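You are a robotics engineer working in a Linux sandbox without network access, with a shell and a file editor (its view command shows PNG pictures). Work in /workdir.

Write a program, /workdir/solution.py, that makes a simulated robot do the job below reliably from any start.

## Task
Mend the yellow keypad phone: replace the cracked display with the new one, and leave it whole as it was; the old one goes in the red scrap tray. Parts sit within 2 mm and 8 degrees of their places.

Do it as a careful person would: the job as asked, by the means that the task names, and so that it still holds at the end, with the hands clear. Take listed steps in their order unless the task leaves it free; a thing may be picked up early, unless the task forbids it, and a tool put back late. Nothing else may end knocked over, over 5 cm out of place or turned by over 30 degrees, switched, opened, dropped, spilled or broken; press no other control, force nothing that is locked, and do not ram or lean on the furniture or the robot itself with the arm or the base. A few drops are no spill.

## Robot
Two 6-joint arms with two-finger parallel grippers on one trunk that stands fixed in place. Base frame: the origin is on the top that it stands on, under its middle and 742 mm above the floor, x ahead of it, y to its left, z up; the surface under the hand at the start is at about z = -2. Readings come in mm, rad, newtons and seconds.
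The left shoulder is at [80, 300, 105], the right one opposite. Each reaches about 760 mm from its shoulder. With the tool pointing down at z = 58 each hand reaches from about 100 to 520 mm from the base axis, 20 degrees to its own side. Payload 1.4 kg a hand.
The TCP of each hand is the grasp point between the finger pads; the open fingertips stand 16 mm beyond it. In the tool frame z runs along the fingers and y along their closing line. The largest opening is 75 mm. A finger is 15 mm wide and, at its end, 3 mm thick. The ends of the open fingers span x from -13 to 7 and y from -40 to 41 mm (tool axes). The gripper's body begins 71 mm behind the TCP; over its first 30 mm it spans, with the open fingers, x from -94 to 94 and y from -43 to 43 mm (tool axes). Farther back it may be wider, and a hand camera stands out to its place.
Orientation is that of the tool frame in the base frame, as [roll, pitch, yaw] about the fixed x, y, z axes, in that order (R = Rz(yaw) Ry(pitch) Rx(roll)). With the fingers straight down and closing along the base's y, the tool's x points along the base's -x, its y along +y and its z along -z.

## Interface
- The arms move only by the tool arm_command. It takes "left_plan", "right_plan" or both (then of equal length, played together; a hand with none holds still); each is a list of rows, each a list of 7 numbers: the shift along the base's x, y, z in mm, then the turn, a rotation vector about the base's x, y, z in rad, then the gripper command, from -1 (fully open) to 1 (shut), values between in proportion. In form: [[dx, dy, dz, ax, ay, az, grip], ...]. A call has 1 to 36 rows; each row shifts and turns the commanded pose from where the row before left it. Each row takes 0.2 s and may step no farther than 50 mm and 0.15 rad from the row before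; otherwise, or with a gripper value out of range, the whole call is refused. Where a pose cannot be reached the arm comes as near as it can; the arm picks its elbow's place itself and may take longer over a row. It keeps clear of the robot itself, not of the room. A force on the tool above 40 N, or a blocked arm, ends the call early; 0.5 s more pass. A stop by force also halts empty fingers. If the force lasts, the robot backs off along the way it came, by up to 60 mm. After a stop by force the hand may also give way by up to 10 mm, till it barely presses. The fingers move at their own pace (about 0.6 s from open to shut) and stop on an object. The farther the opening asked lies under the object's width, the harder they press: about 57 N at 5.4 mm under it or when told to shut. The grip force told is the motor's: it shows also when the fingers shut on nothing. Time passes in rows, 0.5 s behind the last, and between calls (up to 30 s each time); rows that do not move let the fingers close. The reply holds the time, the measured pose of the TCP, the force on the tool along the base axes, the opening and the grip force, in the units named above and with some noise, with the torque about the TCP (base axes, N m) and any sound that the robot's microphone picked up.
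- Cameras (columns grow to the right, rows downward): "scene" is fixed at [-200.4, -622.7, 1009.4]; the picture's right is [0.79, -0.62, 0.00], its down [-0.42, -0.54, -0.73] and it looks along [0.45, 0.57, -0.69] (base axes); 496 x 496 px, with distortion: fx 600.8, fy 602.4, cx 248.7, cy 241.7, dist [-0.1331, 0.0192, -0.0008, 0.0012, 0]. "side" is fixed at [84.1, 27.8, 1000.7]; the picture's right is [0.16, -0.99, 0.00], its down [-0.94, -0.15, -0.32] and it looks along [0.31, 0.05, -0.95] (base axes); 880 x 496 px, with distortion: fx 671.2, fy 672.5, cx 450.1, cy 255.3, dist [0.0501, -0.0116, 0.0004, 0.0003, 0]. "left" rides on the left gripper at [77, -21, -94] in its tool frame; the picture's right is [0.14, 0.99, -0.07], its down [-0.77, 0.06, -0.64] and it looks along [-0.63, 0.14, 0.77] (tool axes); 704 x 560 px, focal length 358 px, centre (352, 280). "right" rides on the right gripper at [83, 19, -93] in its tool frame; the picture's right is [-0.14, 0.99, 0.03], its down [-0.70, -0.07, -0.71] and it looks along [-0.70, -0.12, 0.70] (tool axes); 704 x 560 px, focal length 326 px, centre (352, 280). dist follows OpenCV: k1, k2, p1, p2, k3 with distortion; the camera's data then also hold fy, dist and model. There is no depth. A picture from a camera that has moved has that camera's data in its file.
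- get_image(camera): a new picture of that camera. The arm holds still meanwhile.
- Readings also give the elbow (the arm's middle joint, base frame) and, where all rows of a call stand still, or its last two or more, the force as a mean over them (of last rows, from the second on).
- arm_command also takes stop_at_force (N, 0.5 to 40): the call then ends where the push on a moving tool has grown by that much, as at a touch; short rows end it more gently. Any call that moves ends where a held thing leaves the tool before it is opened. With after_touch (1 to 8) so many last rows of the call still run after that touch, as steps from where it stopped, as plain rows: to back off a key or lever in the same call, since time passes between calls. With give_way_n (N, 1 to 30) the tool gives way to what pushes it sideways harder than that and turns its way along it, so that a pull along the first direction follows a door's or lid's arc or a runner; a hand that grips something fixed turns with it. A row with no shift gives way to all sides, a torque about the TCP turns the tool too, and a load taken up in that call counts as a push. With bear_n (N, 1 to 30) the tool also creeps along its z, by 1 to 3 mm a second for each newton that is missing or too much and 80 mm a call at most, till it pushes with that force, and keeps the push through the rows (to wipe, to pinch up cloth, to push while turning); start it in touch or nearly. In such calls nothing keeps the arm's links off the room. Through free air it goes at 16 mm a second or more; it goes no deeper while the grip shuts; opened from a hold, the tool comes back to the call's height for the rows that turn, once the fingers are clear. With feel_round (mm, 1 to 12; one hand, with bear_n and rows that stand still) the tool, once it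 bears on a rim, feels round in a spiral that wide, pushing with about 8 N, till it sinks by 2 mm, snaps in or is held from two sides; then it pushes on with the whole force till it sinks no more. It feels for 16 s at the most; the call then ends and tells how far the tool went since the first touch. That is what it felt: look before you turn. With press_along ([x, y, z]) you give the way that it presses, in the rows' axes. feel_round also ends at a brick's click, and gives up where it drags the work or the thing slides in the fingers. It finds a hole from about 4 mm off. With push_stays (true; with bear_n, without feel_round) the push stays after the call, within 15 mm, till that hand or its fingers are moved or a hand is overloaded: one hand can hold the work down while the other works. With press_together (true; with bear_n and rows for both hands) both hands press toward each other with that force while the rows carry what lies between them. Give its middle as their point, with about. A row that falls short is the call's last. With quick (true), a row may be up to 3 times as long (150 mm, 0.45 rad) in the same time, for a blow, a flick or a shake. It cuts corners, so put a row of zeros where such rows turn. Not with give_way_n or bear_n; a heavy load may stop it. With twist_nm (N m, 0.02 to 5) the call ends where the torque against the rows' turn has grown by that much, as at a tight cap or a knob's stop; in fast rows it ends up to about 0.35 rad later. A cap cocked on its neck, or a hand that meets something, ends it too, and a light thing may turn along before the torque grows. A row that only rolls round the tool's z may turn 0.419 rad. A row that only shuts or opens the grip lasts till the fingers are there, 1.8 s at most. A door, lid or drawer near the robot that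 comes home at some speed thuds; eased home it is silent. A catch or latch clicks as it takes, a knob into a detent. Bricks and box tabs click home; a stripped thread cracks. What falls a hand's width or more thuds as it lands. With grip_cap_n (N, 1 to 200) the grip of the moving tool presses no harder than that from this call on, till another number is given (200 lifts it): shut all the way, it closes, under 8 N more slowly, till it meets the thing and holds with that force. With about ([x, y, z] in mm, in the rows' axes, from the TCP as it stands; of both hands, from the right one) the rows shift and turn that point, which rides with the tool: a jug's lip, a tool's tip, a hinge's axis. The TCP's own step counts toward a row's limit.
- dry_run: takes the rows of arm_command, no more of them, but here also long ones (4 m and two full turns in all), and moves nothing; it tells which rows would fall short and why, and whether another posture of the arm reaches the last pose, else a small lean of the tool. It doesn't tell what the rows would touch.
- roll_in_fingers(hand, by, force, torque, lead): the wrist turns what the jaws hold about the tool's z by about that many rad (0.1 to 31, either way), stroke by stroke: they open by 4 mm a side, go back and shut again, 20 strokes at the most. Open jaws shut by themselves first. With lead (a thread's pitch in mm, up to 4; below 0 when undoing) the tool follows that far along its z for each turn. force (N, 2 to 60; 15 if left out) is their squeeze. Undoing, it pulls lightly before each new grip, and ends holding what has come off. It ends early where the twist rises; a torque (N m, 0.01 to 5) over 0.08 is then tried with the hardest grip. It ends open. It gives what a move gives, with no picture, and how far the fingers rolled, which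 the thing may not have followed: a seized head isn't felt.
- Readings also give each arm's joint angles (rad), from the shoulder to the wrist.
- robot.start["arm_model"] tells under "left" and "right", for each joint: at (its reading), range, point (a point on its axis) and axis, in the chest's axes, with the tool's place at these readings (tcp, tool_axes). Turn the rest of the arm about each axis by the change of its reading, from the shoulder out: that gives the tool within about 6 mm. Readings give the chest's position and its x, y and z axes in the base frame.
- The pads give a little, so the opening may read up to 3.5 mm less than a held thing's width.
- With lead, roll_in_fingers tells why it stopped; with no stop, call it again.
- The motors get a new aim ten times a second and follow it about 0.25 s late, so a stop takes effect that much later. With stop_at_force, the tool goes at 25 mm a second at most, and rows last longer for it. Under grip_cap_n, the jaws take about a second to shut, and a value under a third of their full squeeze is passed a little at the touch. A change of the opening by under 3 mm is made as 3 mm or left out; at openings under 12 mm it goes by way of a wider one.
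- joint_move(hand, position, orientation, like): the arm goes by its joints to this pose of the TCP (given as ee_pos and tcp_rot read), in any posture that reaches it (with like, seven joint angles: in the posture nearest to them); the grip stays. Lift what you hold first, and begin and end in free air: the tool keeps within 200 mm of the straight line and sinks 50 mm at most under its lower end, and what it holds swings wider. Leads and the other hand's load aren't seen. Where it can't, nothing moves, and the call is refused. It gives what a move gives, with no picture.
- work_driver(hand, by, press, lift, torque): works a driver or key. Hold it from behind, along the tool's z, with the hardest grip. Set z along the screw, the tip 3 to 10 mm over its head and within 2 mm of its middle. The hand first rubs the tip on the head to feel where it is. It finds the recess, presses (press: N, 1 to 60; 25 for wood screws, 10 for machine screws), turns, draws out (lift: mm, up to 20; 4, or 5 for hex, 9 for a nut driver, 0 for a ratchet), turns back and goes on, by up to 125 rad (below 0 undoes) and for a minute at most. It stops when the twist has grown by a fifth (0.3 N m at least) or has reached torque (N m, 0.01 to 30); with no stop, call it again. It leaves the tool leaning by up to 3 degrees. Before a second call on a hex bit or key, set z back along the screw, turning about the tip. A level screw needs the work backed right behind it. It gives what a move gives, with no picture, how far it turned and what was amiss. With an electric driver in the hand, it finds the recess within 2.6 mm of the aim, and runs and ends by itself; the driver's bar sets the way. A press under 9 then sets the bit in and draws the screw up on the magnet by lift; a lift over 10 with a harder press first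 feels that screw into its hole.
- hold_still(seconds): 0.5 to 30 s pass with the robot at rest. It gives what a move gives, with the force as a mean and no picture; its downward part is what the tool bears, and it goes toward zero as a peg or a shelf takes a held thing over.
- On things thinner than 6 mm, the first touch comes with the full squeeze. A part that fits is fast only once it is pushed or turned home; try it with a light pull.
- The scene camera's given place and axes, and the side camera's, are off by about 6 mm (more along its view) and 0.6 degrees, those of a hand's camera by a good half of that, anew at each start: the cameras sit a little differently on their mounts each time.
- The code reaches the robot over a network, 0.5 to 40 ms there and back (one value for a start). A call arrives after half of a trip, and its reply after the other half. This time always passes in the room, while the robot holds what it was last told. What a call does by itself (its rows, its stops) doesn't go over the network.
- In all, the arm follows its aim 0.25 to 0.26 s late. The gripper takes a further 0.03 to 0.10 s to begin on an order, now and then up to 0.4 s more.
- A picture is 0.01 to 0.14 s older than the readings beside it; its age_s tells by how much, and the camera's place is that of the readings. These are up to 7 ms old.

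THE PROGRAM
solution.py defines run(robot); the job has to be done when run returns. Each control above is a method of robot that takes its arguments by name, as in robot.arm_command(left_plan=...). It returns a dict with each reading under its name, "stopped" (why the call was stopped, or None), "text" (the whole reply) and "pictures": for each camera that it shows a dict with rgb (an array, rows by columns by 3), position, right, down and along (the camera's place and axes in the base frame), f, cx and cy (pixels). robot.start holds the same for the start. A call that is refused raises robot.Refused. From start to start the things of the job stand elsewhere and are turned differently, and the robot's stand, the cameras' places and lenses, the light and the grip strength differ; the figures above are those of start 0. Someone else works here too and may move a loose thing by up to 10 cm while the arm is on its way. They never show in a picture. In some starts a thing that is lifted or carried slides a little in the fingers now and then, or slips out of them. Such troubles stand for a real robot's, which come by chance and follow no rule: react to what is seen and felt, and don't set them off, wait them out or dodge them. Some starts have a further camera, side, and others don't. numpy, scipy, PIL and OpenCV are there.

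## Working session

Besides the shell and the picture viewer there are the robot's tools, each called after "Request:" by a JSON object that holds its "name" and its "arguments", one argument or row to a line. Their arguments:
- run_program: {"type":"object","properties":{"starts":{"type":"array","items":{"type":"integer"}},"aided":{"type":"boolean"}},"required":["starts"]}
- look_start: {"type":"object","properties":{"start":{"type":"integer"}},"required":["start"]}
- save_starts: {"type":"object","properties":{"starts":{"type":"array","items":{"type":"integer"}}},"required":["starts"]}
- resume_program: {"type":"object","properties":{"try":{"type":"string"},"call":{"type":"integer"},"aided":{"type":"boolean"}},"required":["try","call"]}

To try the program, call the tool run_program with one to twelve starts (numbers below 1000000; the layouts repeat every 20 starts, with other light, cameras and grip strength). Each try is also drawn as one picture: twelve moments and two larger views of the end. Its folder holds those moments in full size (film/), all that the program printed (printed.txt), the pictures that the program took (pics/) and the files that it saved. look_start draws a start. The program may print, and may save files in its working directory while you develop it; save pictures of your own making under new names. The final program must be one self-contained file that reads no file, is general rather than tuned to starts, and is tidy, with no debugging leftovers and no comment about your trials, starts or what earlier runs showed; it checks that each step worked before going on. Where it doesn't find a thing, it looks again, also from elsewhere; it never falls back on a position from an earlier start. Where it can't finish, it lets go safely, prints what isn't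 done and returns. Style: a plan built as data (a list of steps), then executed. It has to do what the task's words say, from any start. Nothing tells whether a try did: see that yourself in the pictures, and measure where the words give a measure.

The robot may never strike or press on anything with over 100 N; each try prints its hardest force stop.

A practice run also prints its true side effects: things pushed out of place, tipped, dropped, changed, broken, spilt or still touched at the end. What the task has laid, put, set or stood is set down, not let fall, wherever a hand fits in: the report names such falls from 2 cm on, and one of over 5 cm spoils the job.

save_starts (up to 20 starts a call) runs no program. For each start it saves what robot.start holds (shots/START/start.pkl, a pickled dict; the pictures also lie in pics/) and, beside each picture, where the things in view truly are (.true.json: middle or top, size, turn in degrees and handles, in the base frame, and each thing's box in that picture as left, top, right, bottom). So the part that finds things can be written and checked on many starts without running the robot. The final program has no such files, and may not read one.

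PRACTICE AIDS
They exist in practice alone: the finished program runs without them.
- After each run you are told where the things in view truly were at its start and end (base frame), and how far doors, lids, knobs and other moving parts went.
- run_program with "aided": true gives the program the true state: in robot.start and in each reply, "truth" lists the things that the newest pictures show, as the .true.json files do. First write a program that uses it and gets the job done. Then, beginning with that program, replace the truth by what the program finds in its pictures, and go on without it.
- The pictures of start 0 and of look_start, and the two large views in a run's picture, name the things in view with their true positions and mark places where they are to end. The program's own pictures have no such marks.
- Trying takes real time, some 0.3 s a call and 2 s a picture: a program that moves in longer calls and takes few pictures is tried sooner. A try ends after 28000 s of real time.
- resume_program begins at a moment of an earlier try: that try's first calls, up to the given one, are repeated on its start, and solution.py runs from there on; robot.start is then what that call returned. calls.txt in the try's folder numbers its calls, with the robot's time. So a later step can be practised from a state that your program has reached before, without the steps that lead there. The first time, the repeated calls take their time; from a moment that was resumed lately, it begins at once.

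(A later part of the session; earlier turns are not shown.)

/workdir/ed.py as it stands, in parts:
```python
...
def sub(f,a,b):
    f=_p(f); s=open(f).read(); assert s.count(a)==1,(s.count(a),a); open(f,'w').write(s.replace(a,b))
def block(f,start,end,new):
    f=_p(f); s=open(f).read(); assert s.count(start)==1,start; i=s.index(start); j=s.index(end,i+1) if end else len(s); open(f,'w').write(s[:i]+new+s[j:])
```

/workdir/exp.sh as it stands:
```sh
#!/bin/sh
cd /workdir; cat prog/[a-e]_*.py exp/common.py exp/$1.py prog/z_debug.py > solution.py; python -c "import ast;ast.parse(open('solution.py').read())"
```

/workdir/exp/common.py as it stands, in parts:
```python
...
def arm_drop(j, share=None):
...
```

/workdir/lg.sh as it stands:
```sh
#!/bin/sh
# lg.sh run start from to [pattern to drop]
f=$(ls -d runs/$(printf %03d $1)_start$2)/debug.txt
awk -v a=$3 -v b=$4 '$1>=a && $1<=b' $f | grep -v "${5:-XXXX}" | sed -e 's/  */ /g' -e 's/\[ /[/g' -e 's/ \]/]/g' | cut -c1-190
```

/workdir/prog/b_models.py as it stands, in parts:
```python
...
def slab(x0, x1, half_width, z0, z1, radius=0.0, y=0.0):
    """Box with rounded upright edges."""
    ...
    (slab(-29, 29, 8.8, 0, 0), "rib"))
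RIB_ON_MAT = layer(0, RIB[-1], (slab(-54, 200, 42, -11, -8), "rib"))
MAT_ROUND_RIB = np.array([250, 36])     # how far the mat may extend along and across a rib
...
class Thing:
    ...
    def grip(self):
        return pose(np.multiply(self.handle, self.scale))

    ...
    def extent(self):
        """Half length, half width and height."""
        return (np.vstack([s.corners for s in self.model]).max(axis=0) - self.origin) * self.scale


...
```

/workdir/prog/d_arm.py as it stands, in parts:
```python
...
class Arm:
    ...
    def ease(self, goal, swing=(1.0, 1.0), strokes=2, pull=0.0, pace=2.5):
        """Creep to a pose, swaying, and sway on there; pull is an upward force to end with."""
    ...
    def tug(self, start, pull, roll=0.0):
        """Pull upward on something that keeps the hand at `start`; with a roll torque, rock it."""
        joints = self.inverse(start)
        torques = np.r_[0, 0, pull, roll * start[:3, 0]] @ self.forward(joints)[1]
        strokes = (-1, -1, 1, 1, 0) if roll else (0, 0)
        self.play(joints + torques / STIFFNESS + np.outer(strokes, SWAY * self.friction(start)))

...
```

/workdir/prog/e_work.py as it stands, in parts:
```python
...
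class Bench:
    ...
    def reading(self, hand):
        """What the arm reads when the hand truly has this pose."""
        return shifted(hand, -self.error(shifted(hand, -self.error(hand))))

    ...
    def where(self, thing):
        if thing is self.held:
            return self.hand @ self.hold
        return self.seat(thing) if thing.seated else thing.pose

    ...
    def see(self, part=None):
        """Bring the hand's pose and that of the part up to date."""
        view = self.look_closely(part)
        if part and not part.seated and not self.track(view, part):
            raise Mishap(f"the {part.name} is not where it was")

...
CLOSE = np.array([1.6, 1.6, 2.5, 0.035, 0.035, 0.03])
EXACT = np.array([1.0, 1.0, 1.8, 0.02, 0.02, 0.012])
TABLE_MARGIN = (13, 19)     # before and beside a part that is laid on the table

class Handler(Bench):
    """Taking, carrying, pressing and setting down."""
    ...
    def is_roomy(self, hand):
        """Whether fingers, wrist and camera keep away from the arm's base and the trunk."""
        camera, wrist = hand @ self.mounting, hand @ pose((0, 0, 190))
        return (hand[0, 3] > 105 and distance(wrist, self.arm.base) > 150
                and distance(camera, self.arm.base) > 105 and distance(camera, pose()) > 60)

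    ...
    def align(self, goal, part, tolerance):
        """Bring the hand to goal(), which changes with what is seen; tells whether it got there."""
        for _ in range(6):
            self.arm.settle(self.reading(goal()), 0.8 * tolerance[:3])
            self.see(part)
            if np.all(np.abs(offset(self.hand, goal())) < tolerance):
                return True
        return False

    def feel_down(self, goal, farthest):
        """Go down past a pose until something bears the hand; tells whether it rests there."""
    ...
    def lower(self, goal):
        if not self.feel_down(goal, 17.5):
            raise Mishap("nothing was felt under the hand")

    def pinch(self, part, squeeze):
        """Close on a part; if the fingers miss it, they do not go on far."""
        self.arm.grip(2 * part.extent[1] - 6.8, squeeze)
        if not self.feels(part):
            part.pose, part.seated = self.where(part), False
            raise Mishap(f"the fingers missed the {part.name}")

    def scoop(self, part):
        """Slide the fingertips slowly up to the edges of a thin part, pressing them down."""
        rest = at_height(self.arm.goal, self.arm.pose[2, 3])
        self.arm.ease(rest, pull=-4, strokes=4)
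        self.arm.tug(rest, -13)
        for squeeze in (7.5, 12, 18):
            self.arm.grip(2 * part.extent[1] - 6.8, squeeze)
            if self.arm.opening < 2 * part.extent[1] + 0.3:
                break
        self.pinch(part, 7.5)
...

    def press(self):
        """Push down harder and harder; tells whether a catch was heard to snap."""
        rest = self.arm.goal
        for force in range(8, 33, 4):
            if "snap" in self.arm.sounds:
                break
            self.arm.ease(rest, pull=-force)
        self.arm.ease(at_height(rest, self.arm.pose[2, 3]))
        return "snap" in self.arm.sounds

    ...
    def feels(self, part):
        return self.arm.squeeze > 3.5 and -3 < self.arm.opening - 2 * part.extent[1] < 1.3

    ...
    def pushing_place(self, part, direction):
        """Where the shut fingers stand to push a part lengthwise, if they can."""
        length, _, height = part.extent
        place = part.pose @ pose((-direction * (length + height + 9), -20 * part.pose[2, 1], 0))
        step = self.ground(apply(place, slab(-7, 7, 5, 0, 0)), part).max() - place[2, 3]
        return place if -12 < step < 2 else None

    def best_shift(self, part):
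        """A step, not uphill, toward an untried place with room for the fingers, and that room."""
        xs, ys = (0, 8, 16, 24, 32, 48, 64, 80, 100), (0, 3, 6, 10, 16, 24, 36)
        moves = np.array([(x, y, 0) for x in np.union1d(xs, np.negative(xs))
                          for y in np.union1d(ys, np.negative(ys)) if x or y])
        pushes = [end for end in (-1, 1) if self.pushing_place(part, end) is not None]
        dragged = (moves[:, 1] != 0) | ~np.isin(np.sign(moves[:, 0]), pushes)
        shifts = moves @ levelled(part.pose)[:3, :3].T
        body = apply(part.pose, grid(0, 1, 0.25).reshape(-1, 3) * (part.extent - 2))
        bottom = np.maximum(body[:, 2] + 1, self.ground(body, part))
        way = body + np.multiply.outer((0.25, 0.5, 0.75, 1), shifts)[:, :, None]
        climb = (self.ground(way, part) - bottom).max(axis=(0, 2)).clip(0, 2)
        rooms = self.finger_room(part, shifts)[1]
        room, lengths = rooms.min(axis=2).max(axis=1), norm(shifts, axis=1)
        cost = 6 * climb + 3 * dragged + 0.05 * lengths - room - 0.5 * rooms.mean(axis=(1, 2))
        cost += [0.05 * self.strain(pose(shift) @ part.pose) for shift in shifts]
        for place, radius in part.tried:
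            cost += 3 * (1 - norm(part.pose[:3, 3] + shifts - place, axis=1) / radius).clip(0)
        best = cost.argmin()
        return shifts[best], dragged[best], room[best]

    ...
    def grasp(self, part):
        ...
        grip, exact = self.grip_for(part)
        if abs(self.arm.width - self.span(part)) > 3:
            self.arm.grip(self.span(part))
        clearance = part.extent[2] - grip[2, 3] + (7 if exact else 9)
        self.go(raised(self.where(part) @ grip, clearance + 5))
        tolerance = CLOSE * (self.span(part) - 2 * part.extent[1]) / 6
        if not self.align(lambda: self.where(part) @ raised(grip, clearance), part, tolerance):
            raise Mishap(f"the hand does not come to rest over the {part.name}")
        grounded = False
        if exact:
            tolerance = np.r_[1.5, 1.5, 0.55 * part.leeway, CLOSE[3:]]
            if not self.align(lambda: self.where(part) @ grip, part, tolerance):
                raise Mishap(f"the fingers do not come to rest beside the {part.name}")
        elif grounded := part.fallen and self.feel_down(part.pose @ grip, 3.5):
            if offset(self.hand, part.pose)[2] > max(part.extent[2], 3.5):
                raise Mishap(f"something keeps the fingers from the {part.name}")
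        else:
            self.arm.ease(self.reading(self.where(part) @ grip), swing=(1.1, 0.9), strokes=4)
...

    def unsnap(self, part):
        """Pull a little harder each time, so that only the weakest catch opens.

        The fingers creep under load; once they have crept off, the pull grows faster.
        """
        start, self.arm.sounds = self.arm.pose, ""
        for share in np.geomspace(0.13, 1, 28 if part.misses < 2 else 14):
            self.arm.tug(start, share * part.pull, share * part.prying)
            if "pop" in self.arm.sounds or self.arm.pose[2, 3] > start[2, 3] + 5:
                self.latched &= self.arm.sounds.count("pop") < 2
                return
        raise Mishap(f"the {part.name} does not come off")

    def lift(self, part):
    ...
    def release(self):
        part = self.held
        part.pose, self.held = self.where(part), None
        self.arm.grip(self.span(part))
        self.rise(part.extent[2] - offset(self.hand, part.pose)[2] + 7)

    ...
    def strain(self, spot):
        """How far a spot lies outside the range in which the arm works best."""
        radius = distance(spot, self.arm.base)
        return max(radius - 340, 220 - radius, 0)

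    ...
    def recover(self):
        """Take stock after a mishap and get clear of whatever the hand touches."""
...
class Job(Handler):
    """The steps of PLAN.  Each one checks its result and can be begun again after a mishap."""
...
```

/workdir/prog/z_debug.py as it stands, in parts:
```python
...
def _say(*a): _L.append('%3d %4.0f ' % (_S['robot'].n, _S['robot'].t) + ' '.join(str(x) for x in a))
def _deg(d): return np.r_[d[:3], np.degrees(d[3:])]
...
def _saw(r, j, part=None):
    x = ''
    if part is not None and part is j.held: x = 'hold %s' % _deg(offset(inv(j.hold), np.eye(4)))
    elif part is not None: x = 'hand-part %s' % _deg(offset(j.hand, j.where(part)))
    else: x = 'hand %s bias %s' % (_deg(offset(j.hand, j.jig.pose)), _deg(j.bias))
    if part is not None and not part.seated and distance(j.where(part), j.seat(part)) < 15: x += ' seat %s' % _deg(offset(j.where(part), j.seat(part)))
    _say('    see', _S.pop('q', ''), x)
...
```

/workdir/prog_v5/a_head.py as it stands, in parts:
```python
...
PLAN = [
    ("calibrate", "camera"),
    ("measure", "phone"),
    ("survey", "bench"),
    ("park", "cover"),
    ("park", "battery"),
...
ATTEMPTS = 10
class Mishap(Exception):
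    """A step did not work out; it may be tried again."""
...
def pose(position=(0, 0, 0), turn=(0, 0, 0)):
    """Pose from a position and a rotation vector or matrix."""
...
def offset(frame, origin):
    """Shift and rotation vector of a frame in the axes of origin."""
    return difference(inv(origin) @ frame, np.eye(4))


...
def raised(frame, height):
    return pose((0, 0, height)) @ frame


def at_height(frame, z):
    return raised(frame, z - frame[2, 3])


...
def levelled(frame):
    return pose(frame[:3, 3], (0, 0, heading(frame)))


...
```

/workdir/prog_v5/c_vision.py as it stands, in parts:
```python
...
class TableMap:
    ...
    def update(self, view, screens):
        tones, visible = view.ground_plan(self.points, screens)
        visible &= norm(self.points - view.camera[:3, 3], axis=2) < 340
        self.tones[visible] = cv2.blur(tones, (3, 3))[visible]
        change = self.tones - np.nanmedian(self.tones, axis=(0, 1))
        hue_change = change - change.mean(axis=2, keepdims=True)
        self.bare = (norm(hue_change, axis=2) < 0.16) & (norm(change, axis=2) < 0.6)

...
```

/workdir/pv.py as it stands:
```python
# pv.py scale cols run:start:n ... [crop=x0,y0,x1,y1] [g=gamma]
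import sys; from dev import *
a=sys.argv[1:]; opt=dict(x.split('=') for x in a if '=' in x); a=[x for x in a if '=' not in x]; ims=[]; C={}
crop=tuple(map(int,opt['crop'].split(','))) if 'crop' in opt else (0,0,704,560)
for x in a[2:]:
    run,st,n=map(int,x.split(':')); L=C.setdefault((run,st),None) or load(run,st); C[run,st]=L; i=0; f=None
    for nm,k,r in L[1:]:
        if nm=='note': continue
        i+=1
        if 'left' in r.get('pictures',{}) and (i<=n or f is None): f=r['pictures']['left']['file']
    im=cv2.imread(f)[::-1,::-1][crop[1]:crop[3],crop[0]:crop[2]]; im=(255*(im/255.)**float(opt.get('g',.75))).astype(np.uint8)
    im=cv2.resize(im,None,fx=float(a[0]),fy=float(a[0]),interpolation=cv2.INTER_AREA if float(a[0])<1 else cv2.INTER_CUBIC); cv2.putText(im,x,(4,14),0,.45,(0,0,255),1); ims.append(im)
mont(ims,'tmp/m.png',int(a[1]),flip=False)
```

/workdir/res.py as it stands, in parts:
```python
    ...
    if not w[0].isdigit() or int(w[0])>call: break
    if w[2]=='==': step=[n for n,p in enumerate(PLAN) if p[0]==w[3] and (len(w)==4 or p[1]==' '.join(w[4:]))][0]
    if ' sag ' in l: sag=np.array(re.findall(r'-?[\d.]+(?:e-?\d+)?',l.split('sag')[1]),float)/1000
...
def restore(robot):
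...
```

```bash
cd /workdir && cat > tmp/t.py <<'E'
from ed import *
block('e_work.py','    def pinch(self, part, squeeze):','    def press(self):','''    def pinch(self, part, squeeze):
        """Close on a part; if the fingers miss it, they do not go on far."""
        self.arm.grip(2 * part.extent[1] - (2.6 if squeeze < 10 else 6.8), squeeze)

    def scoop(self, part):
        """Slide the fingertips slowly up to the edges of a thin part, pressing them down."""
        rest = at_height(self.arm.goal, self.arm.pose[2, 3])
        self.arm.ease(rest, pull=-4, strokes=4)
        self.arm.tug(rest, -12)
        self.pinch(part, GENTLE_SQUEEZE)
        if self.arm.opening > 2 * part.extent[1] + 0.3:
            self.arm.ease(rest, swing=(1.3, 1.0), pull=-3, strokes=6)
        if self.feels(part):
            self.arm.tug(rest, -22)

''')
sub('e_work.py','TABLE_MARGIN = (13, 19) ','GENTLE_SQUEEZE = 7.5        # does not flip a thin part that is caught by one edge only\nTABLE_MARGIN = (13, 19) ')
block('e_work.py','        grounded = False\n','        self.see(part)\n        self.hold, self.held','''        self.close_on(part, grip, exact)
        if not self.feels(part):
            part.pose, part.seated = self.where(part), False
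            raise Mishap(f"the fingers missed the {part.name}")
''')
sub('e_work.py','    def unsnap(self, part):','''    def close_on(self, part, grip, exact):
        """Bring the fingers down beside a part and close them."""
        if exact:
            tolerance = np.r_[1.5, 1.5, 0.55 * part.leeway, CLOSE[3:]]
            if not self.align(lambda: self.where(part) @ grip, part, tolerance):
                raise Mishap(f"the fingers do not come to rest beside the {part.name}")
        elif part.fallen:
            self.feel_down(part.pose @ grip, 3.5)
            self.see(part)
            height = offset(self.hand, part.pose)[2]
            if height > part.extent[2]:
                raise Mishap(f"something keeps the fingers from the {part.name}")
            if part.is_thin:
                return self.scoop(part) if height > -3 else self.pinch(part, GENTLE_SQUEEZE)
        else:
            self.arm.ease(self.reading(self.where(part) @ grip), swing=(1.1, 0.9), strokes=4)
        self.pinch(part, part.squeeze)

    def unsnap(self, part):''')
sub('e_work.py','''        return place if -12 < step < 2 else None''','''        return place if -12 < step < 2 and self.is_roomy(levelled(place)) else None''')
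sub('e_work.py','''        cost += [0.05 * self.strain(pose(shift) @ part.pose) for shift in shifts]
''','''        ends = [pose(shift) @ levelled(part.pose) for shift in shifts]
        cost += [self.strain(end) ** 2 / 600 + 9 * (not self.is_roomy(end)) for end in ends]
''')
sub('b_models.py','slab(-54, 200, 42','slab(-54, 134, 42')
E
python - < tmp/t.py
cat > exp/e13.py <<'E'
V = {}
def scoop(self, part):
    rest = at_height(self.arm.goal, self.arm.pose[2, 3]) @ pose(turn=(-V['r'] * np.arcsin(part.pose[2, 1]), 0, 0))
    self.arm.ease(rest, pull=-4, strokes=4)
    self.arm.tug(rest, -12)
    self.pinch(part, V['s'])
    if self.arm.opening > 2 * part.extent[1] + 0.3:
        self.arm.ease(rest, swing=(1.3, 1.0), pull=-3, strokes=6); V['stall'] = 1
    if self.feels(part):
        if V['sw']: self.arm.ease(rest, pull=-V['F'], strokes=4)
        else: self.arm.tug(rest, -V['F'])
Handler.scoop = scoop
Handler.make_room = lambda *a: None
def run(robot):
    j, step = restore(robot); p = j.parts['board']; home = p.pose
    for v in VARS:
        V.clear(); V.update(zip(('r', 's', 'F', 'sw'), v)); p.misses = 0; res = 'missed'; z = None; at = _deg(offset(p.pose, j.jig.pose))[[1, 3]].round()
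        try:
            j.grasp(p); res = 'lost'; z = _deg(offset(inv(j.hold), np.eye(4)))[[2, 3]]
            j.lift(p); res = 'lost later'
            j.see(p); j.align(lambda: raised(home @ inv(j.hold), 6), p, CLOSE); j.lower(home @ inv(j.hold)); res = 'OK'; j.release(); p.fallen = True; j.see(p)
        except Mishap: j.recover()
        _say('  X', V, at, z, res)
VARS = [(0, 7.5, 22, 0), (0, 7.5, 20, 1), (0.5, 7.5, 22, 0), (0.5, 7.5, 20, 1), (1, 7.5, 22, 0), (0, 4.5, 20, 1), (0.5, 4.5, 20, 1), (1, 4.5, 20, 1), (0, 7.5, 22, 0)]
E
grep -n "take 7 1" -A6 runs/067_start74/debug.txt | grep drag | cut -c1-50;  grep -n "take 6 1" -A8 runs/067_start69/debug.txt | grep drag | cut -c1-50
sed -i "s/if w\[2\]=='==': step=/if w[2]=='==' and w[3]!='take': step=/" res.py
```

```text
400-462  945   drag from [ -73. -109.    3.   -8. 
385-419  808   drag from [-11. -63.   6.  15.  -0.
```

```bash
cd /workdir && python res.py 67 74 462 e13
```

```text
('park', 'cradle') None 462
```

Request:
{"name": "resume_program", "arguments": {
  "try": "067_start74",
  "call": 462
}}

```text
start 74: the program ran to its end; ended at 1329 s after 163 calls; force stops 0; side effects: none; picture: runs/068_start74/film.png
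truly, at the start (base frame, mm): new display middle [423.0, -89.0, 11.0], turned -95.0 degrees; keypad phone front middle [375.0, 73.0, 25.0], turned -96.0 degrees; yellow phone cover middle [375.0, 73.0, 29.0], turned -96.0 degrees; red scrap tray top [490.0, 190.0, 1.0], turned -108.0 degrees; large shield middle [395.0, -306.0, 10.0], turned -96.0 degrees; small shield middle [401.0, -255.0, 10.0], turned -96.0 degrees; front camera middle [458.0, -309.0, 11.0], turned -96.0 degrees; headphone jack middle [463.0, -264.0, 11.0], turned -96.0 degrees; sim reader middle [328.0, -296.0, 10.0], turned -96.0 degrees; memory card reader middle [333.0, -249.0, 10.0], turned -96.0 degrees; phone earpiece middle [453.0, -356.0, 11.0], turned -96.0 degrees; small main board middle [388.0, -377.0, 10.0], turned -96.0 degrees; blue parts mat middle [336.0, -320.0, 3.0], turned -96.0 degrees; rear camera middle [448.0, -403.0, 11.0], turned -96.0 degrees; red scrap tray middle [490.0, 190.0, 8.0], turned -108.0 degrees; small phone frame middle [263.0, -365.0, 11.0], turned -96.0 degrees
truly, at the end (base frame, mm): new display middle [423.0, -89.0, 11.0], turned -95.0 degrees; key mat middle [352.0, 76.0, 24.0], turned -96.0 degrees; long circuit board middle [292.0, -35.0, 2.0], turned -95.0 degrees; blue phone battery middle [255.0, 86.0, 0.0], turned -97.0 degrees; keypad phone front middle [375.0, 73.0, 25.0], turned -96.0 degrees; speaker module middle [231.0, 149.0, 0.0], turned -96.0 degrees; antenna module middle [271.0, 145.0, 0.0], turned -96.0 degrees; battery cradle middle [392.0, 243.0, -1.0], turned -96.0 degrees; yellow phone cover middle [355.0, 176.0, 4.0], turned -97.0 degrees; cracked display middle [395.0, 71.0, 24.0], turned -96.0 degrees; red scrap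 tray top [490.0, 190.0, 1.0], turned -108.0 degrees; grey parts mat middle [328.0, -111.0, 3.0], turned -95.0 degrees; large shield middle [395.0, -306.0, 10.0], turned -96.0 degrees; small shield middle [401.0, -255.0, 10.0], turned -96.0 degrees; front camera middle [458.0, -309.0, 11.0], turned -96.0 degrees; headphone jack middle [463.0, -264.0, 11.0], turned -96.0 degrees
```

```bash
cd /workdir && ./lg.sh 68 74 0 900 | grep " X \|Error\|keeps\|N (the" | tr -d "'"; python res.py 67 69 419 e13
```

```text
 27 1007 X {r: 0, s: 7.5, F: 22, sw: 0} [-112. -0.] [-0.82 0.28] lost later
 36 1023 X {r: 0, s: 7.5, F: 20, sw: 1} [-111. -0.] None missed
 66 1103 X {r: 0.5, s: 7.5, F: 22, sw: 0} [-112. -1.] [-2.23 3.9] lost later
 76 1121 X {r: 0.5, s: 7.5, F: 20, sw: 1} [-112. -0.] None missed
 92 1162 X {r: 1, s: 7.5, F: 22, sw: 0} [-113. -12.] None missed
107 1192 X {r: 0, s: 4.5, F: 20, sw: 1} [-114. -10.] None missed
134 1265 X {r: 0.5, s: 4.5, F: 20, sw: 1} [-114. -10.] [-2.67 5.31] lost later
144 1284 X {r: 1, s: 4.5, F: 20, sw: 1} [-111. -0.] None missed
163 1329 X {r: 0, s: 7.5, F: 22, sw: 0} [-112. -16.] None missed
('park', 'cradle') None 419
```

Request:
{"name": "resume_program", "arguments": {
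  "try": "067_start69",
  "call": 419
}}

```text
start 69: the program ran to its end; ended at 1316 s after 211 calls; force stops 0; side effects: none; picture: runs/069_start69/film.png
truly, at the start (base frame, mm): new display middle [341.0, 113.0, 10.0], turned -79.0 degrees; yellow phone cover middle [227.0, 232.0, 31.0], turned -76.0 degrees; red scrap tray top [275.0, 414.0, 1.0], turned -74.0 degrees; leaflet middle [503.0, 254.0, 123.0], turned -78.0 degrees; small main board middle [393.0, -188.0, 10.0], turned -76.0 degrees; rear camera middle [451.0, -193.0, 11.0], turned -76.0 degrees; small phone frame middle [285.0, -218.0, 10.0], turned -76.0 degrees; phone earpiece middle [439.0, -146.0, 10.0], turned -76.0 degrees; blue parts mat middle [330.0, -149.0, 3.0], turned -76.0 degrees; large shield middle [374.0, -116.0, 10.0], turned -76.0 degrees; sim reader middle [315.0, -129.0, 10.0], turned -76.0 degrees; front camera middle [427.0, -98.0, 10.0], turned -76.0 degrees; vibration motor middle [266.0, -142.0, 10.0], turned -76.0 degrees; grey parts mat middle [254.0, 66.0, 3.0], turned -79.0 degrees; leaflet middle [649.0, -288.0, 123.0], turned -75.0 degrees; red scrap tray middle [275.0, 414.0, 8.0], turned -74.0 degrees
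truly, at the end (base frame, mm): new display middle [341.0, 113.0, 10.0], turned -79.0 degrees; key mat middle [203.0, 226.0, 26.0], turned -76.0 degrees; long circuit board middle [226.0, 162.0, -2.0], turned -76.0 degrees; blue phone battery middle [138.0, 80.0, 11.0], turned -79.0 degrees; keypad phone front middle [227.0, 232.0, 27.0], turned -76.0 degrees; speaker module middle [231.0, 33.0, 11.0], turned -79.0 degrees; antenna module middle [261.0, 37.0, 11.0], turned -79.0 degrees; battery cradle middle [117.0, 156.0, -1.0], turned -75.0 degrees; yellow phone cover middle [156.0, 14.0, 8.0], turned -79.0 degrees; cracked display middle [248.0, 237.0, 26.0], turned -76.0 degrees; red scrap tray top [275.0, 414.0, 1.0], turned -74.0 degrees; grey parts mat middle [254.0, 66.0, 3.0], turned -79.0 degrees; small main board middle [393.0, -188.0, 10.0], turned -76.0 degrees; rear camera middle [451.0, -193.0, 11.0], turned -76.0 degrees; small phone frame middle [285.0, -218.0, 10.0], turned -76.0 degrees; phone earpiece middle [439.0, -146.0, 10.0], turned -76.0 degrees
```

```bash
cd /workdir && ./lg.sh 69 69 0 900 | grep " X \|Error\|keeps\|N (the" | tr -d "'"
```

```text
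 30 879 X {r: 0, s: 7.5, F: 22, sw: 0} [-58. 0.] [-0.53 -0.1] lost later
 59 954 X {r: 0, s: 7.5, F: 20, sw: 1} [-58. 0.] [-1.21 -0.54] lost later
116 1104 X {r: 0.5, s: 7.5, F: 22, sw: 0} [-59. 1.] None missed
136 1151 X {r: 0.5, s: 7.5, F: 20, sw: 1} [-120. 1.] None missed
154 1195 X {r: 1, s: 7.5, F: 22, sw: 0} [-66. 15.] None missed
172 1230 X {r: 0, s: 4.5, F: 20, sw: 1} [-66. 15.] None missed
183 1254 !! MISHAP something keeps the fingers from the board 
186 1261 X {r: 0.5, s: 4.5, F: 20, sw: 1} [-66. 15.] None missed
195 1280 !! MISHAP something keeps the fingers from the board 
198 1287 X {r: 1, s: 4.5, F: 20, sw: 1} [-67. 0.] None missed
208 1309 !! MISHAP something keeps the fingers from the board 
211 1316 X {r: 0, s: 7.5, F: 22, sw: 0} [-67. 0.] None missed
```

```bash
cd /workdir && for a in "68 74" "69 69"; do ./lg.sh $a 0 900 | grep -B1 -A1 "scoop\|keeps" | grep -v "^--\|scoop\|recover" | sed -e 's/see \[\([0-9.]*\)[^]]*\]/see/' -e 's/hand-part//' -e 's/!! MISHAP//' | cut -c1-100 | tr '\n' ';' | sed 's/; *\([0-9]*\) [0-9]* see/\n\1 see/g'; echo; done; ./lg.sh 68 74 28 36 | cut -c1-170
```

```text
 10 963 see  [-2.03 -0. -0.26 0.34 -0.15 -0.05]; 13 968 grip 36.2 38.4
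48 see  [-2.65 0.21 0.18 0.04 -0.06 0.14]; 51 1060 grip 36.2 38.2
85 see  [-2.63 -0.2 0.31 0.04 -0.02 -0.07]; 89 1156 grip 36.2 35.4
101 see  [-0.96 1.43 0.19 0.18 -0.24 0.09];104 1185 grip 36.2 36.8
117 see  [-2.19 1.55 0.51 0.07 -0.05 -0.07];120 1222 grip 36.2 38.2
157 see  [-1.96 -1.01 0.52 -0.29 0.14 -0.02];160 1322 grip 36.2 37.7;
 10 827 see  [35.96 0.23 0.28 -0.4 -0.04 0.1]; 13 832 grip 39.0 41.4
42 see  [26.74 -0.4 -0.29 -0.14 0.05 -0.04]; 45 909 grip 39.0 41.4
129 see  [43.9 0.54 0.25 -0.49 0.19 -0.21];133 1145 grip 39.0 40.6
147 see  [45.2 0.9 0.25 -0.36 -0.12 0.12];151 1189 grip 39.0 39.4
165 see  [44.64 1.31 0.15 -0.22 0.2 0.04];168 1222 grip 39.0 41.9
183 see  [-2.2 -0.18 9.6 -0.07 -0.01 -0.09];183 1254  something keeps the fingers from the board 
195 see  [-3.89 0.07 9.6 0.01 0.23 -0.12];195 1280  something keeps the fingers from the board 
208 see  [-2.59 0.55 9.56 0.1 0.22 -0.07];208 1309  something keeps the fingers from the board ;
 28 1008 grip 50.8 50.6
 28 1008 approach board
 29 1009 travel [289. -27. 39.] 1 [1.77 0.24 0.23 0.14 0.03 0.09]
 30 1009 LOST board [0.17, 0.23]
 30 1009 spot board 0.91 0.91 [-75.55 -112.61 5.56 -9.33 -0.07 2.02]
 31 1013 travel [291. -27. 53.] 1 [0.83 -0.99 1.24 -0.21 0.1 -0.01]
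 32 1018 settle [0.68 -1.17 0.25 0.04 0.19 0.04] sag [-4.03 -27.22 37.68 -22.54 1.68 -3.85]
 33 1018 LOST board [0.14, 0.05]
 33 1018 !! MISHAP the board is not where it was [0.14, 0.05]
 33 1018 recover
 35 1021 grip 58.6 58.4
 36 1023 X {'r': 0, 's': 7.5, 'F': 20, 'sw': 1} [-111. -0.] None missed
 36 1023 grasp board
```

```bash
cd /workdir && cat > exp/e15.py <<'E'
def run(robot):
    j = Job(robot); out = []
    for verb, name in PLAN:
        if name in ('board', 'cradle', 'cracked display', 'new display') or (name in j.parts and np.random.default_rng(int(j.arm.pose[0, 3] * 1000)).random() < 0.35): arm_drop(j)
        for n in range(ATTEMPTS):
            try:
                if n: j.recover()
                getattr(j, verb)(j.parts.get(name)); break
            except Mishap: pass
        else:
            print(out, 'FAIL', verb, name); return
        out.append(n)
    print(out[3:])
E
./exp.sh e15; cat > dr.sh <<'E'
#!/bin/sh
# dr.sh run start: pick-ups of fallen parts
./lg.sh $1 $2 ${3:-0} ${4:-9999} | grep "== \|drag\|grip_for\|MISHAP\|touch\|Error\|spot\|DROP " | sed -e 's/(stopped in row.*hand): //' -e 's/; the commanded.*//' -e 's/!! MISHAP//' -e 's/\. / /g' -e 's/\.\]/]/g' | awk '/==/{printf "\n%s %s %s %s:",$1,$4,$5,$6; next}{$1="";$2=""; printf "%s;",$0}' | sed -e 's/  */ /g' -e 's/drag from//g' -e 's/ -1.6\] False/]/g' -e 's/spot [a-z ]* \([0-9.]*\) [0-9.]* \[[^]]*\]/spot \1/g' -e 's/spot [a-z ]* 0.0 /no /g' -e 's/the arm stopped //g' | cut -c1-${5:-330}; echo
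E
```

```text
(no output)
```

Request:
{"name": "run_program", "arguments": {
  "starts": [59,45,60,58,74,41],
  "aided": true
}}

```text
start 59: the program ran to its end; ended at 531 s after 268 calls; force stops 0; side effects: none; picture: runs/070_start59/film.png
truly, at the start (base frame, mm): new display middle [366.0, -32.0, 6.0], turned -104.0 degrees; yellow phone cover middle [283.0, 113.0, 26.0], turned -92.0 degrees; red scrap tray top [353.0, 254.0, -2.0], turned -111.0 degrees; phone earpiece middle [387.0, -306.0, 8.0], turned -92.0 degrees; front camera middle [388.0, -263.0, 8.0], turned -92.0 degrees; rear camera middle [385.0, -350.0, 9.0], turned -92.0 degrees; red scrap tray middle [353.0, 254.0, 4.0], turned -111.0 degrees; headphone jack middle [390.0, -222.0, 8.0], turned -92.0 degrees; large shield middle [329.0, -265.0, 7.0], turned -92.0 degrees; small main board middle [327.0, -331.0, 7.0], turned -92.0 degrees; small shield middle [331.0, -218.0, 7.0], turned -92.0 degrees; sim reader middle [266.0, -261.0, 8.0], turned -92.0 degrees; blue parts mat middle [275.0, -282.0, 0.0], turned -92.0 degrees; memory card reader middle [267.0, -217.0, 8.0], turned -92.0 degrees; vibration motor middle [212.0, -259.0, 8.0], turned -92.0 degrees; small phone frame middle [209.0, -329.0, 8.0], turned -92.0 degrees
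truly, at the end (base frame, mm): 
[0, 0, 0, 1, 0, 0] FAIL park speaker

start 45: the program ran to its end; ended at 1860 s after 833 calls; force stops 0; side effects: kp scrap is still touched; picture: runs/070_start45/film.png
truly, at the start (base frame, mm): new display middle [426.0, 53.0, 8.0], turned -95.0 degrees; keypad phone front middle [356.0, 169.0, 22.0], turned -95.0 degrees; yellow phone cover middle [356.0, 169.0, 26.0], turned -95.0 degrees; red scrap tray top [461.0, 331.0, -2.0], turned -92.0 degrees; rear camera middle [429.0, -297.0, 9.0], turned -95.0 degrees; small main board middle [375.0, -276.0, 7.0], turned -95.0 degrees; phone earpiece middle [433.0, -255.0, 8.0], turned -95.0 degrees; red scrap tray middle [461.0, 331.0, 5.0], turned -92.0 degrees; large shield middle [381.0, -211.0, 8.0], turned -95.0 degrees; front camera middle [436.0, -212.0, 8.0], turned -95.0 degrees; blue parts mat middle [328.0, -225.0, 0.0], turned -95.0 degrees; sim reader middle [321.0, -204.0, 8.0], turned -95.0 degrees; headphone jack middle [440.0, -171.0, 8.0], turned -95.0 degrees; small shield middle [384.0, -165.0, 8.0], turned -95.0 degrees; small phone frame middle [264.0, -269.0, 8.0], turned -95.0 degrees; memory card reader middle [324.0, -162.0, 8.0], turned -95.0 degrees
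truly, at the end (base frame, mm): new display middle [390.0, 114.0, 4.0], turned 69.0 degrees; key mat middle [333.0, 171.0, 21.0], turned -94.0 degrees; long circuit board middle [316.0, 67.0, 6.0], turned -94.0 degrees; blue phone battery middle [234.0, 170.0, -3.0], turned -95.0 degrees; keypad phone front middle [356.0, 169.0, 22.0], turned -95.0 degrees; speaker module middle [374.0, 421.0, -3.0], turned -100.0 degrees; antenna module middle [248.0, 225.0, -3.0], turned -95.0 degrees; battery cradle middle [307.0, 344.0, -4.0], turned -94.0 degrees; yellow phone cover middle [331.0, 267.0, 1.0], turned -100.0 degrees; cracked display middle [402.0, 305.0, 0.0], turned -92.0 degrees; red scrap tray top [432.0, 329.0, -2.0], turned -92.0 degrees; red scrap tray middle [432.0, 329.0, 5.0], turned -92.0 degrees; rear camera middle [429.0, -297.0, 9.0], turned -95.0 degrees; small main board middle [375.0, -276.0, 7.0], turned -95.0 degrees; phone earpiece middle [433.0, -255.0, 8.0], turned -95.0 degrees; large shield middle [381.0, -211.0, 8.0], turned -95.0 degrees
[0, 0, 0, 1, 1, 0, 1, 7, 2, 1] FAIL lay_in new display

start 60: the program ran to its end; ended at 1742 s after 822 calls; force stops 0; side effects: none; picture: runs/070_start60/film.png
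truly, at the start (base frame, mm): new display middle [440.0, 91.0, 11.0], turned -90.0 degrees; keypad phone front middle [360.0, 244.0, 27.0], turned -86.0 degrees; yellow phone cover middle [360.0, 244.0, 31.0], turned -86.0 degrees; red scrap tray top [424.0, 398.0, 2.0], turned -93.0 degrees; small main board middle [445.0, -197.0, 11.0], turned -86.0 degrees; small phone frame middle [333.0, -206.0, 11.0], turned -86.0 degrees; red scrap tray middle [424.0, 398.0, 9.0], turned -93.0 degrees; rear camera middle [503.0, -211.0, 12.0], turned -86.0 degrees; blue parts mat middle [391.0, -150.0, 4.0], turned -86.0 degrees; phone earpiece middle [500.0, -165.0, 11.0], turned -86.0 degrees; sim reader middle [380.0, -128.0, 11.0], turned -86.0 degrees; large shield middle [441.0, -126.0, 11.0], turned -86.0 degrees; vibration motor middle [328.0, -132.0, 11.0], turned -86.0 degrees; front camera middle [497.0, -119.0, 11.0], turned -86.0 degrees; leaflet middle [638.0, 277.0, 128.0], turned -85.0 degrees; memory card reader middle [377.0, -82.0, 11.0], turned -86.0 degrees
truly, at the end (base frame, mm): new display middle [381.0, 245.0, 26.0], turned -86.0 degrees; keypad phone front middle [360.0, 244.0, 27.0], turned -86.0 degrees; yellow phone cover middle [360.0, 244.0, 31.0], turned -86.0 degrees; cracked display middle [428.0, 396.0, 4.0], turned -96.0 degrees; red scrap tray top [425.0, 394.0, 2.0], turned -94.0 degrees; small main board middle [445.0, -197.0, 11.0], turned -86.0 degrees; small phone frame middle [333.0, -206.0, 11.0], turned -86.0 degrees; rear camera middle [503.0, -211.0, 12.0], turned -86.0 degrees; red scrap tray middle [425.0, 394.0, 9.0], turned -94.0 degrees; blue parts mat middle [391.0, -150.0, 4.0], turned -86.0 degrees; grey parts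 mat middle [352.0, 59.0, 4.0], turned -90.0 degrees; phone earpiece middle [500.0, -165.0, 11.0], turned -86.0 degrees; sim reader middle [380.0, -128.0, 11.0], turned -86.0 degrees; large shield middle [441.0, -126.0, 11.0], turned -86.0 degrees; vibration motor middle [328.0, -132.0, 11.0], turned -86.0 degrees; front camera middle [497.0, -119.0, 11.0], turned -86.0 degrees
[0, 1, 1, 0, 1, 1, 1, 1, 1, 1, 0, 0, 1, 0]

start 58: the program ran to its end; ended at 1649 s after 641 calls; force stops 0; side effects: none; picture: runs/070_start58/film.png
truly, at the start (base frame, mm): new display middle [350.0, -35.0, 8.0], turned -97.0 degrees; keypad phone front middle [298.0, 117.0, 25.0], turned -90.0 degrees; yellow phone cover middle [298.0, 117.0, 29.0], turned -90.0 degrees; red scrap tray top [400.0, 267.0, -1.0], turned -71.0 degrees; phone earpiece middle [416.0, -299.0, 8.0], turned -90.0 degrees; red scrap tray middle [400.0, 267.0, 6.0], turned -71.0 degrees; front camera middle [416.0, -255.0, 8.0], turned -90.0 degrees; rear camera middle [415.0, -343.0, 9.0], turned -90.0 degrees; large shield middle [357.0, -259.0, 8.0], turned -90.0 degrees; small main board middle [357.0, -326.0, 8.0], turned -90.0 degrees; headphone jack middle [416.0, -213.0, 8.0], turned -90.0 degrees; small shield middle [357.0, -211.0, 8.0], turned -90.0 degrees; sim reader middle [293.0, -257.0, 8.0], turned -90.0 degrees; blue parts mat middle [303.0, -278.0, 1.0], turned -90.0 degrees; memory card reader middle [293.0, -213.0, 8.0], turned -90.0 degrees; vibration motor middle [239.0, -257.0, 8.0], turned -90.0 degrees
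truly, at the end (base frame, mm): new display middle [350.0, -35.0, 8.0], turned -97.0 degrees; key mat middle [274.0, 117.0, 24.0], turned -90.0 degrees; long circuit board middle [164.0, -6.0, 7.0], turned -96.0 degrees; blue phone battery middle [167.0, 106.0, -2.0], turned -90.0 degrees; keypad phone front middle [298.0, 117.0, 25.0], turned -90.0 degrees; speaker module middle [109.0, 107.0, -2.0], turned -90.0 degrees; antenna module middle [188.0, 166.0, -2.0], turned -90.0 degrees; battery cradle middle [256.0, -18.0, 8.0], turned -96.0 degrees; yellow phone cover middle [225.0, 254.0, 2.0], turned -104.0 degrees; cracked display middle [343.0, 182.0, -3.0], turned 92.0 degrees; red scrap tray top [400.0, 267.0, -1.0], turned -71.0 degrees; grey parts mat middle [252.0, -53.0, 1.0], turned -97.0 degrees; phone earpiece middle [416.0, -299.0, 8.0], turned -90.0 degrees; front camera middle [416.0, -255.0, 8.0], turned -90.0 degrees; rear camera middle [415.0, -343.0, 9.0], turned -90.0 degrees; large shield middle [357.0, -259.0, 8.0], turned -90.0 degrees
[0, 0, 0, 0, 0, 1, 0, 1, 1] FAIL scrap cracked display

start 74: the program ran to its end; ended at 1807 s after 753 calls; force stops 0; side effects: none; picture: runs/070_start74/film.png
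truly, at the start (base frame, mm): new display middle [423.0, -89.0, 11.0], turned -95.0 degrees; keypad phone front middle [375.0, 73.0, 25.0], turned -96.0 degrees; yellow phone cover middle [375.0, 73.0, 29.0], turned -96.0 degrees; red scrap tray top [490.0, 190.0, 1.0], turned -108.0 degrees; large shield middle [395.0, -306.0, 10.0], turned -96.0 degrees; small shield middle [401.0, -255.0, 10.0], turned -96.0 degrees; front camera middle [458.0, -309.0, 11.0], turned -96.0 degrees; headphone jack middle [463.0, -264.0, 11.0], turned -96.0 degrees; sim reader middle [328.0, -296.0, 10.0], turned -96.0 degrees; memory card reader middle [333.0, -249.0, 10.0], turned -96.0 degrees; phone earpiece middle [453.0, -356.0, 11.0], turned -96.0 degrees; small main board middle [388.0, -377.0, 10.0], turned -96.0 degrees; blue parts mat middle [336.0, -320.0, 3.0], turned -96.0 degrees; rear camera middle [448.0, -403.0, 11.0], turned -96.0 degrees; red scrap tray middle [490.0, 190.0, 8.0], turned -108.0 degrees; small phone frame middle [263.0, -365.0, 11.0], turned -96.0 degrees
truly, at the end (base frame, mm): new display middle [395.0, 71.0, 24.0], turned -96.0 degrees; long circuit board middle [375.0, 73.0, 27.0], turned -96.0 degrees; blue phone battery middle [254.0, 86.0, 0.0], turned -97.0 degrees; keypad phone front middle [375.0, 73.0, 25.0], turned -96.0 degrees; speaker module middle [231.0, 148.0, 0.0], turned -97.0 degrees; antenna module middle [265.0, 137.0, 0.0], turned -84.0 degrees; battery cradle middle [366.0, 162.0, 7.0], turned -69.0 degrees; yellow phone cover middle [316.0, 185.0, 4.0], turned -75.0 degrees; cracked display middle [497.0, 192.0, 3.0], turned -106.0 degrees; red scrap tray top [492.0, 194.0, 1.0], turned -108.0 degrees; large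 shield middle [395.0, -306.0, 10.0], turned -96.0 degrees; small shield middle [401.0, -255.0, 10.0], turned -96.0 degrees; front camera middle [458.0, -309.0, 11.0], turned -96.0 degrees; headphone jack middle [463.0, -264.0, 11.0], turned -96.0 degrees; sim reader middle [328.0, -296.0, 10.0], turned -96.0 degrees; memory card reader middle [333.0, -249.0, 10.0], turned -96.0 degrees
[0, 0, 0, 0, 0, 0, 0, 1, 1, 1, 1, 1] FAIL snap_on cradle

start 41: the program ran to its end; ended at 1199 s after 383 calls; force stops 0; side effects: none; picture: runs/070_start41/film.png
truly, at the start (base frame, mm): new display middle [338.0, -2.0, 11.0], turned -84.0 degrees; keypad phone front middle [314.0, 113.0, 26.0], turned -95.0 degrees; yellow phone cover middle [314.0, 113.0, 30.0], turned -95.0 degrees; red scrap tray top [433.0, 250.0, 2.0], turned -82.0 degrees; phone earpiece middle [387.0, -313.0, 11.0], turned -95.0 degrees; front camera middle [391.0, -266.0, 11.0], turned -95.0 degrees; red scrap tray middle [433.0, 250.0, 8.0], turned -82.0 degrees; rear camera middle [382.0, -359.0, 11.0], turned -95.0 degrees; headphone jack middle [395.0, -222.0, 11.0], turned -95.0 degrees; large shield middle [335.0, -265.0, 10.0], turned -95.0 degrees; small main board middle [328.0, -336.0, 10.0], turned -95.0 degrees; small shield middle [340.0, -215.0, 10.0], turned -95.0 degrees; sim reader middle [274.0, -257.0, 11.0], turned -95.0 degrees; blue parts mat middle [282.0, -280.0, 3.0], turned -95.0 degrees; memory card reader middle [279.0, -211.0, 11.0], turned -95.0 degrees; vibration motor middle [223.0, -253.0, 11.0], turned -95.0 degrees
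truly, at the end (base frame, mm): new display middle [338.0, -2.0, 11.0], turned -84.0 degrees; long circuit board middle [314.0, 113.0, 28.0], turned -95.0 degrees; blue phone battery middle [224.0, 109.0, 7.0], turned -75.0 degrees; keypad phone front middle [314.0, 113.0, 26.0], turned -95.0 degrees; speaker module middle [352.0, 110.0, 31.0], turned -95.0 degrees; antenna module middle [273.0, 117.0, 31.0], turned -95.0 degrees; battery cradle middle [311.0, 114.0, 30.0], turned -95.0 degrees; yellow phone cover middle [314.0, 234.0, 5.0], turned -96.0 degrees; red scrap tray top [433.0, 250.0, 2.0], turned -82.0 degrees; grey parts mat middle [239.0, -41.0, 3.0], turned -84.0 degrees; phone earpiece middle [387.0, -313.0, 11.0], turned -95.0 degrees; front camera middle [391.0, -266.0, 11.0], turned -95.0 degrees; rear camera middle [382.0, -359.0, 11.0], turned -95.0 degrees; headphone jack middle [395.0, -222.0, 11.0], turned -95.0 degrees; large shield middle [335.0, -265.0, 10.0], turned -95.0 degrees; small main board middle [328.0, -336.0, 10.0], turned -95.0 degrees
[0, 0, 0, 0] FAIL park battery
```

```bash
cd /workdir; ./dr.sh 70 59 | tail -12 | head -4;  echo; ./dr.sh 70 41 0 9999 420 | tail -11 | head -6; echo; ./dr.sh 70 74 0 9999 380 | tail -11 | head -7; echo; ./dr.sh 70 58 0 9999 200| tail -11 | head -3; echo; ./dr.sh 70 45 0 9999 400 | grep -v "^$" | sed -n '10,23p'
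```

```text
132 park antenna :
178 park speaker : DROP speaker [-38 -54 41]; DROP;
204 park speaker : no 0.9; no 0.48; spot 0.76; no 0.96; no 0.57; no 0.55; no 0.54; no 0.61; no 0.52; no 0.49; no 0.59; no 0.7; no 0.65; spot 0.7; no 0.51; spot 0.89;
239 park speaker :

92 park battery : DROP battery [-73 -16 42]; DROP;
108 park battery : no 0.96; no 0.52; no 0.42; no 0.52; no 0.52; no 0.22; no 0.38; no 0.46; no 0.54; no 0.56; no 0.42; no 0.49; the battery was not found;
135 park battery : no 0.97; no 0.54; no 0.49; no 0.46; no 0.48; no 0.38; no 0.45; no 0.52; no 0.52; no 0.61; no 0.54; no 0.49; the battery was not found;
163 park battery : no 0.96; no 0.5; no 0.65; no 0.47; no 0.56; no 0.24; no 0.37; no 0.47; no 0.54; no 0.64; no 0.56; no 0.5; the battery was not found;
191 park battery : no 0.97; no 0.57; spot 0.68; no 0.73; no 0.45; no 0.24; no 0.38; no 0.56; no 0.4; no 0.46; spot 0.76; no 0.91; no 0.56; no 0.56; no 0.45; no 0.59; no 0.39; no 0.38; no 0.5; no 0.62; no 0.67; no 0.52; no 0.49; the battery was not found;
242 park battery : no 0.95; no 0.59; no 0.5; no 0.4; no 0.47; no 0.23; no 0.39; no 0.45; no 0.64; no 0.59; no 0.55; no 0.51; the battery was not found;

564 snap_on cradle : DROP cradle [6 51 41]; DROP;
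584 snap_on cradle :  [-1 60 24 33 6 9] 12.0 by [8 1] P 12.0; grip_for [21.26 0 -2.5] False; the hand does not come to rest over the cradle;
634 snap_on cradle :  [11 67 6 25 -2 2] 6.0 by [8 0] P 6.0; grip_for [21.26 1.2]; something is in the way of the hand;
668 snap_on cradle :  [5 61 14 31 2 9] 4.5 by [-35 19] D 12.0; touch [5 60 17]; no 0.88; no 0.52; no 0.57; no 0.83; no 0.61; no 0.47; no 0.5; no 0.6; no 0.53; no 0.58; no 0.65; no 0.52; the cradle was not found;
721 snap_on cradle : no 0.88; no 0.58; no 0.62; no 0.84; spot 0.69;
736 snap_on cradle :
740 snap_on cradle :

361 scrap cracked display: DROP cracked display [55 45 41]; DROP;
380 scrap cracked display: no 0.82; no 0.43; no 0.2; no 0.48; no 0.35; no 0; no 0; spot 0.68; no 0.8; no 0.25; no 0.38; no 0.49; no 0.42; no 0.34; no 0.46; no 0.36; no 0.52; no 0; no 0.47; no 0.62; th
422 scrap cracked display: no 0.8; no 0.36; no 0.24; no 0.56; no 0.34; no 0; no 0; no 0.53; no 0.44; no 0.4; no 0.41; no 0.52; the cracked display was not found;

256 park speaker :  [33 67 -1 0 0 -3] 4.5 by [1 10] D 12.0; touch [33 67 5];  [32 77 -1 0 0 -3] 12.0 by [1 16] D 12.0; grip_for [-0 0 2.28] True;
292 park cradle : the held thing left the tool;
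321 park cradle : the fingers missed the cradle;
334 park cradle : the held thing left the tool;
346 park cradle : the held thing left the tool;
362 park cradle : the held thing left the tool;
383 park cradle : the held thing left the tool;
403 park cradle : DROP cradle [-60 152 40]; DROP;
424 park cradle :  [-55 139 12 -27 2 2] 12.0 by [-8 -0] P 12.0; grip_for [21.37 0];
451 park board : DROP board [-2 -38 42]; DROP;
470 park board : no 0.88; spot 0.89;  [4 -34 22 20 9 -44] 12.0 by [6 -5] P 12.0; grip_for [24.55 0]; the held thing left the tool;
496 park board : no 0.85; spot 0.85;  [3 -36 21 20 9 -41] 12.0 by [6 -5] P 12.0; grip_for [16.37 0];
526 scrap cracked display: DROP cracked display [92 154 39]; DROP;
544 scrap cracked display:  [88 126 21 0 0 1] 12.0 by [-32 -0] P 12.0; grip_for [0 0]; spot 0.72; spot 0.71;
```

```bash
cd /workdir && ./dr.sh 70 45 570 9999 250 | grep -v "^$" | sed -n '2,4p'; python pv.py 0.9 4 70:59:208 70:41:112 70:74:588 70:74:638 70:74:692 70:58:384 70:45:548 70:45:605 crop=130,180,530,560
```

```text
572 lay_in new display: DROP new display [31 -12 41]; DROP;
593 lay_in new display: no 0.94; spot 0.73; spot 0.78;
603 lay_in new display:
```

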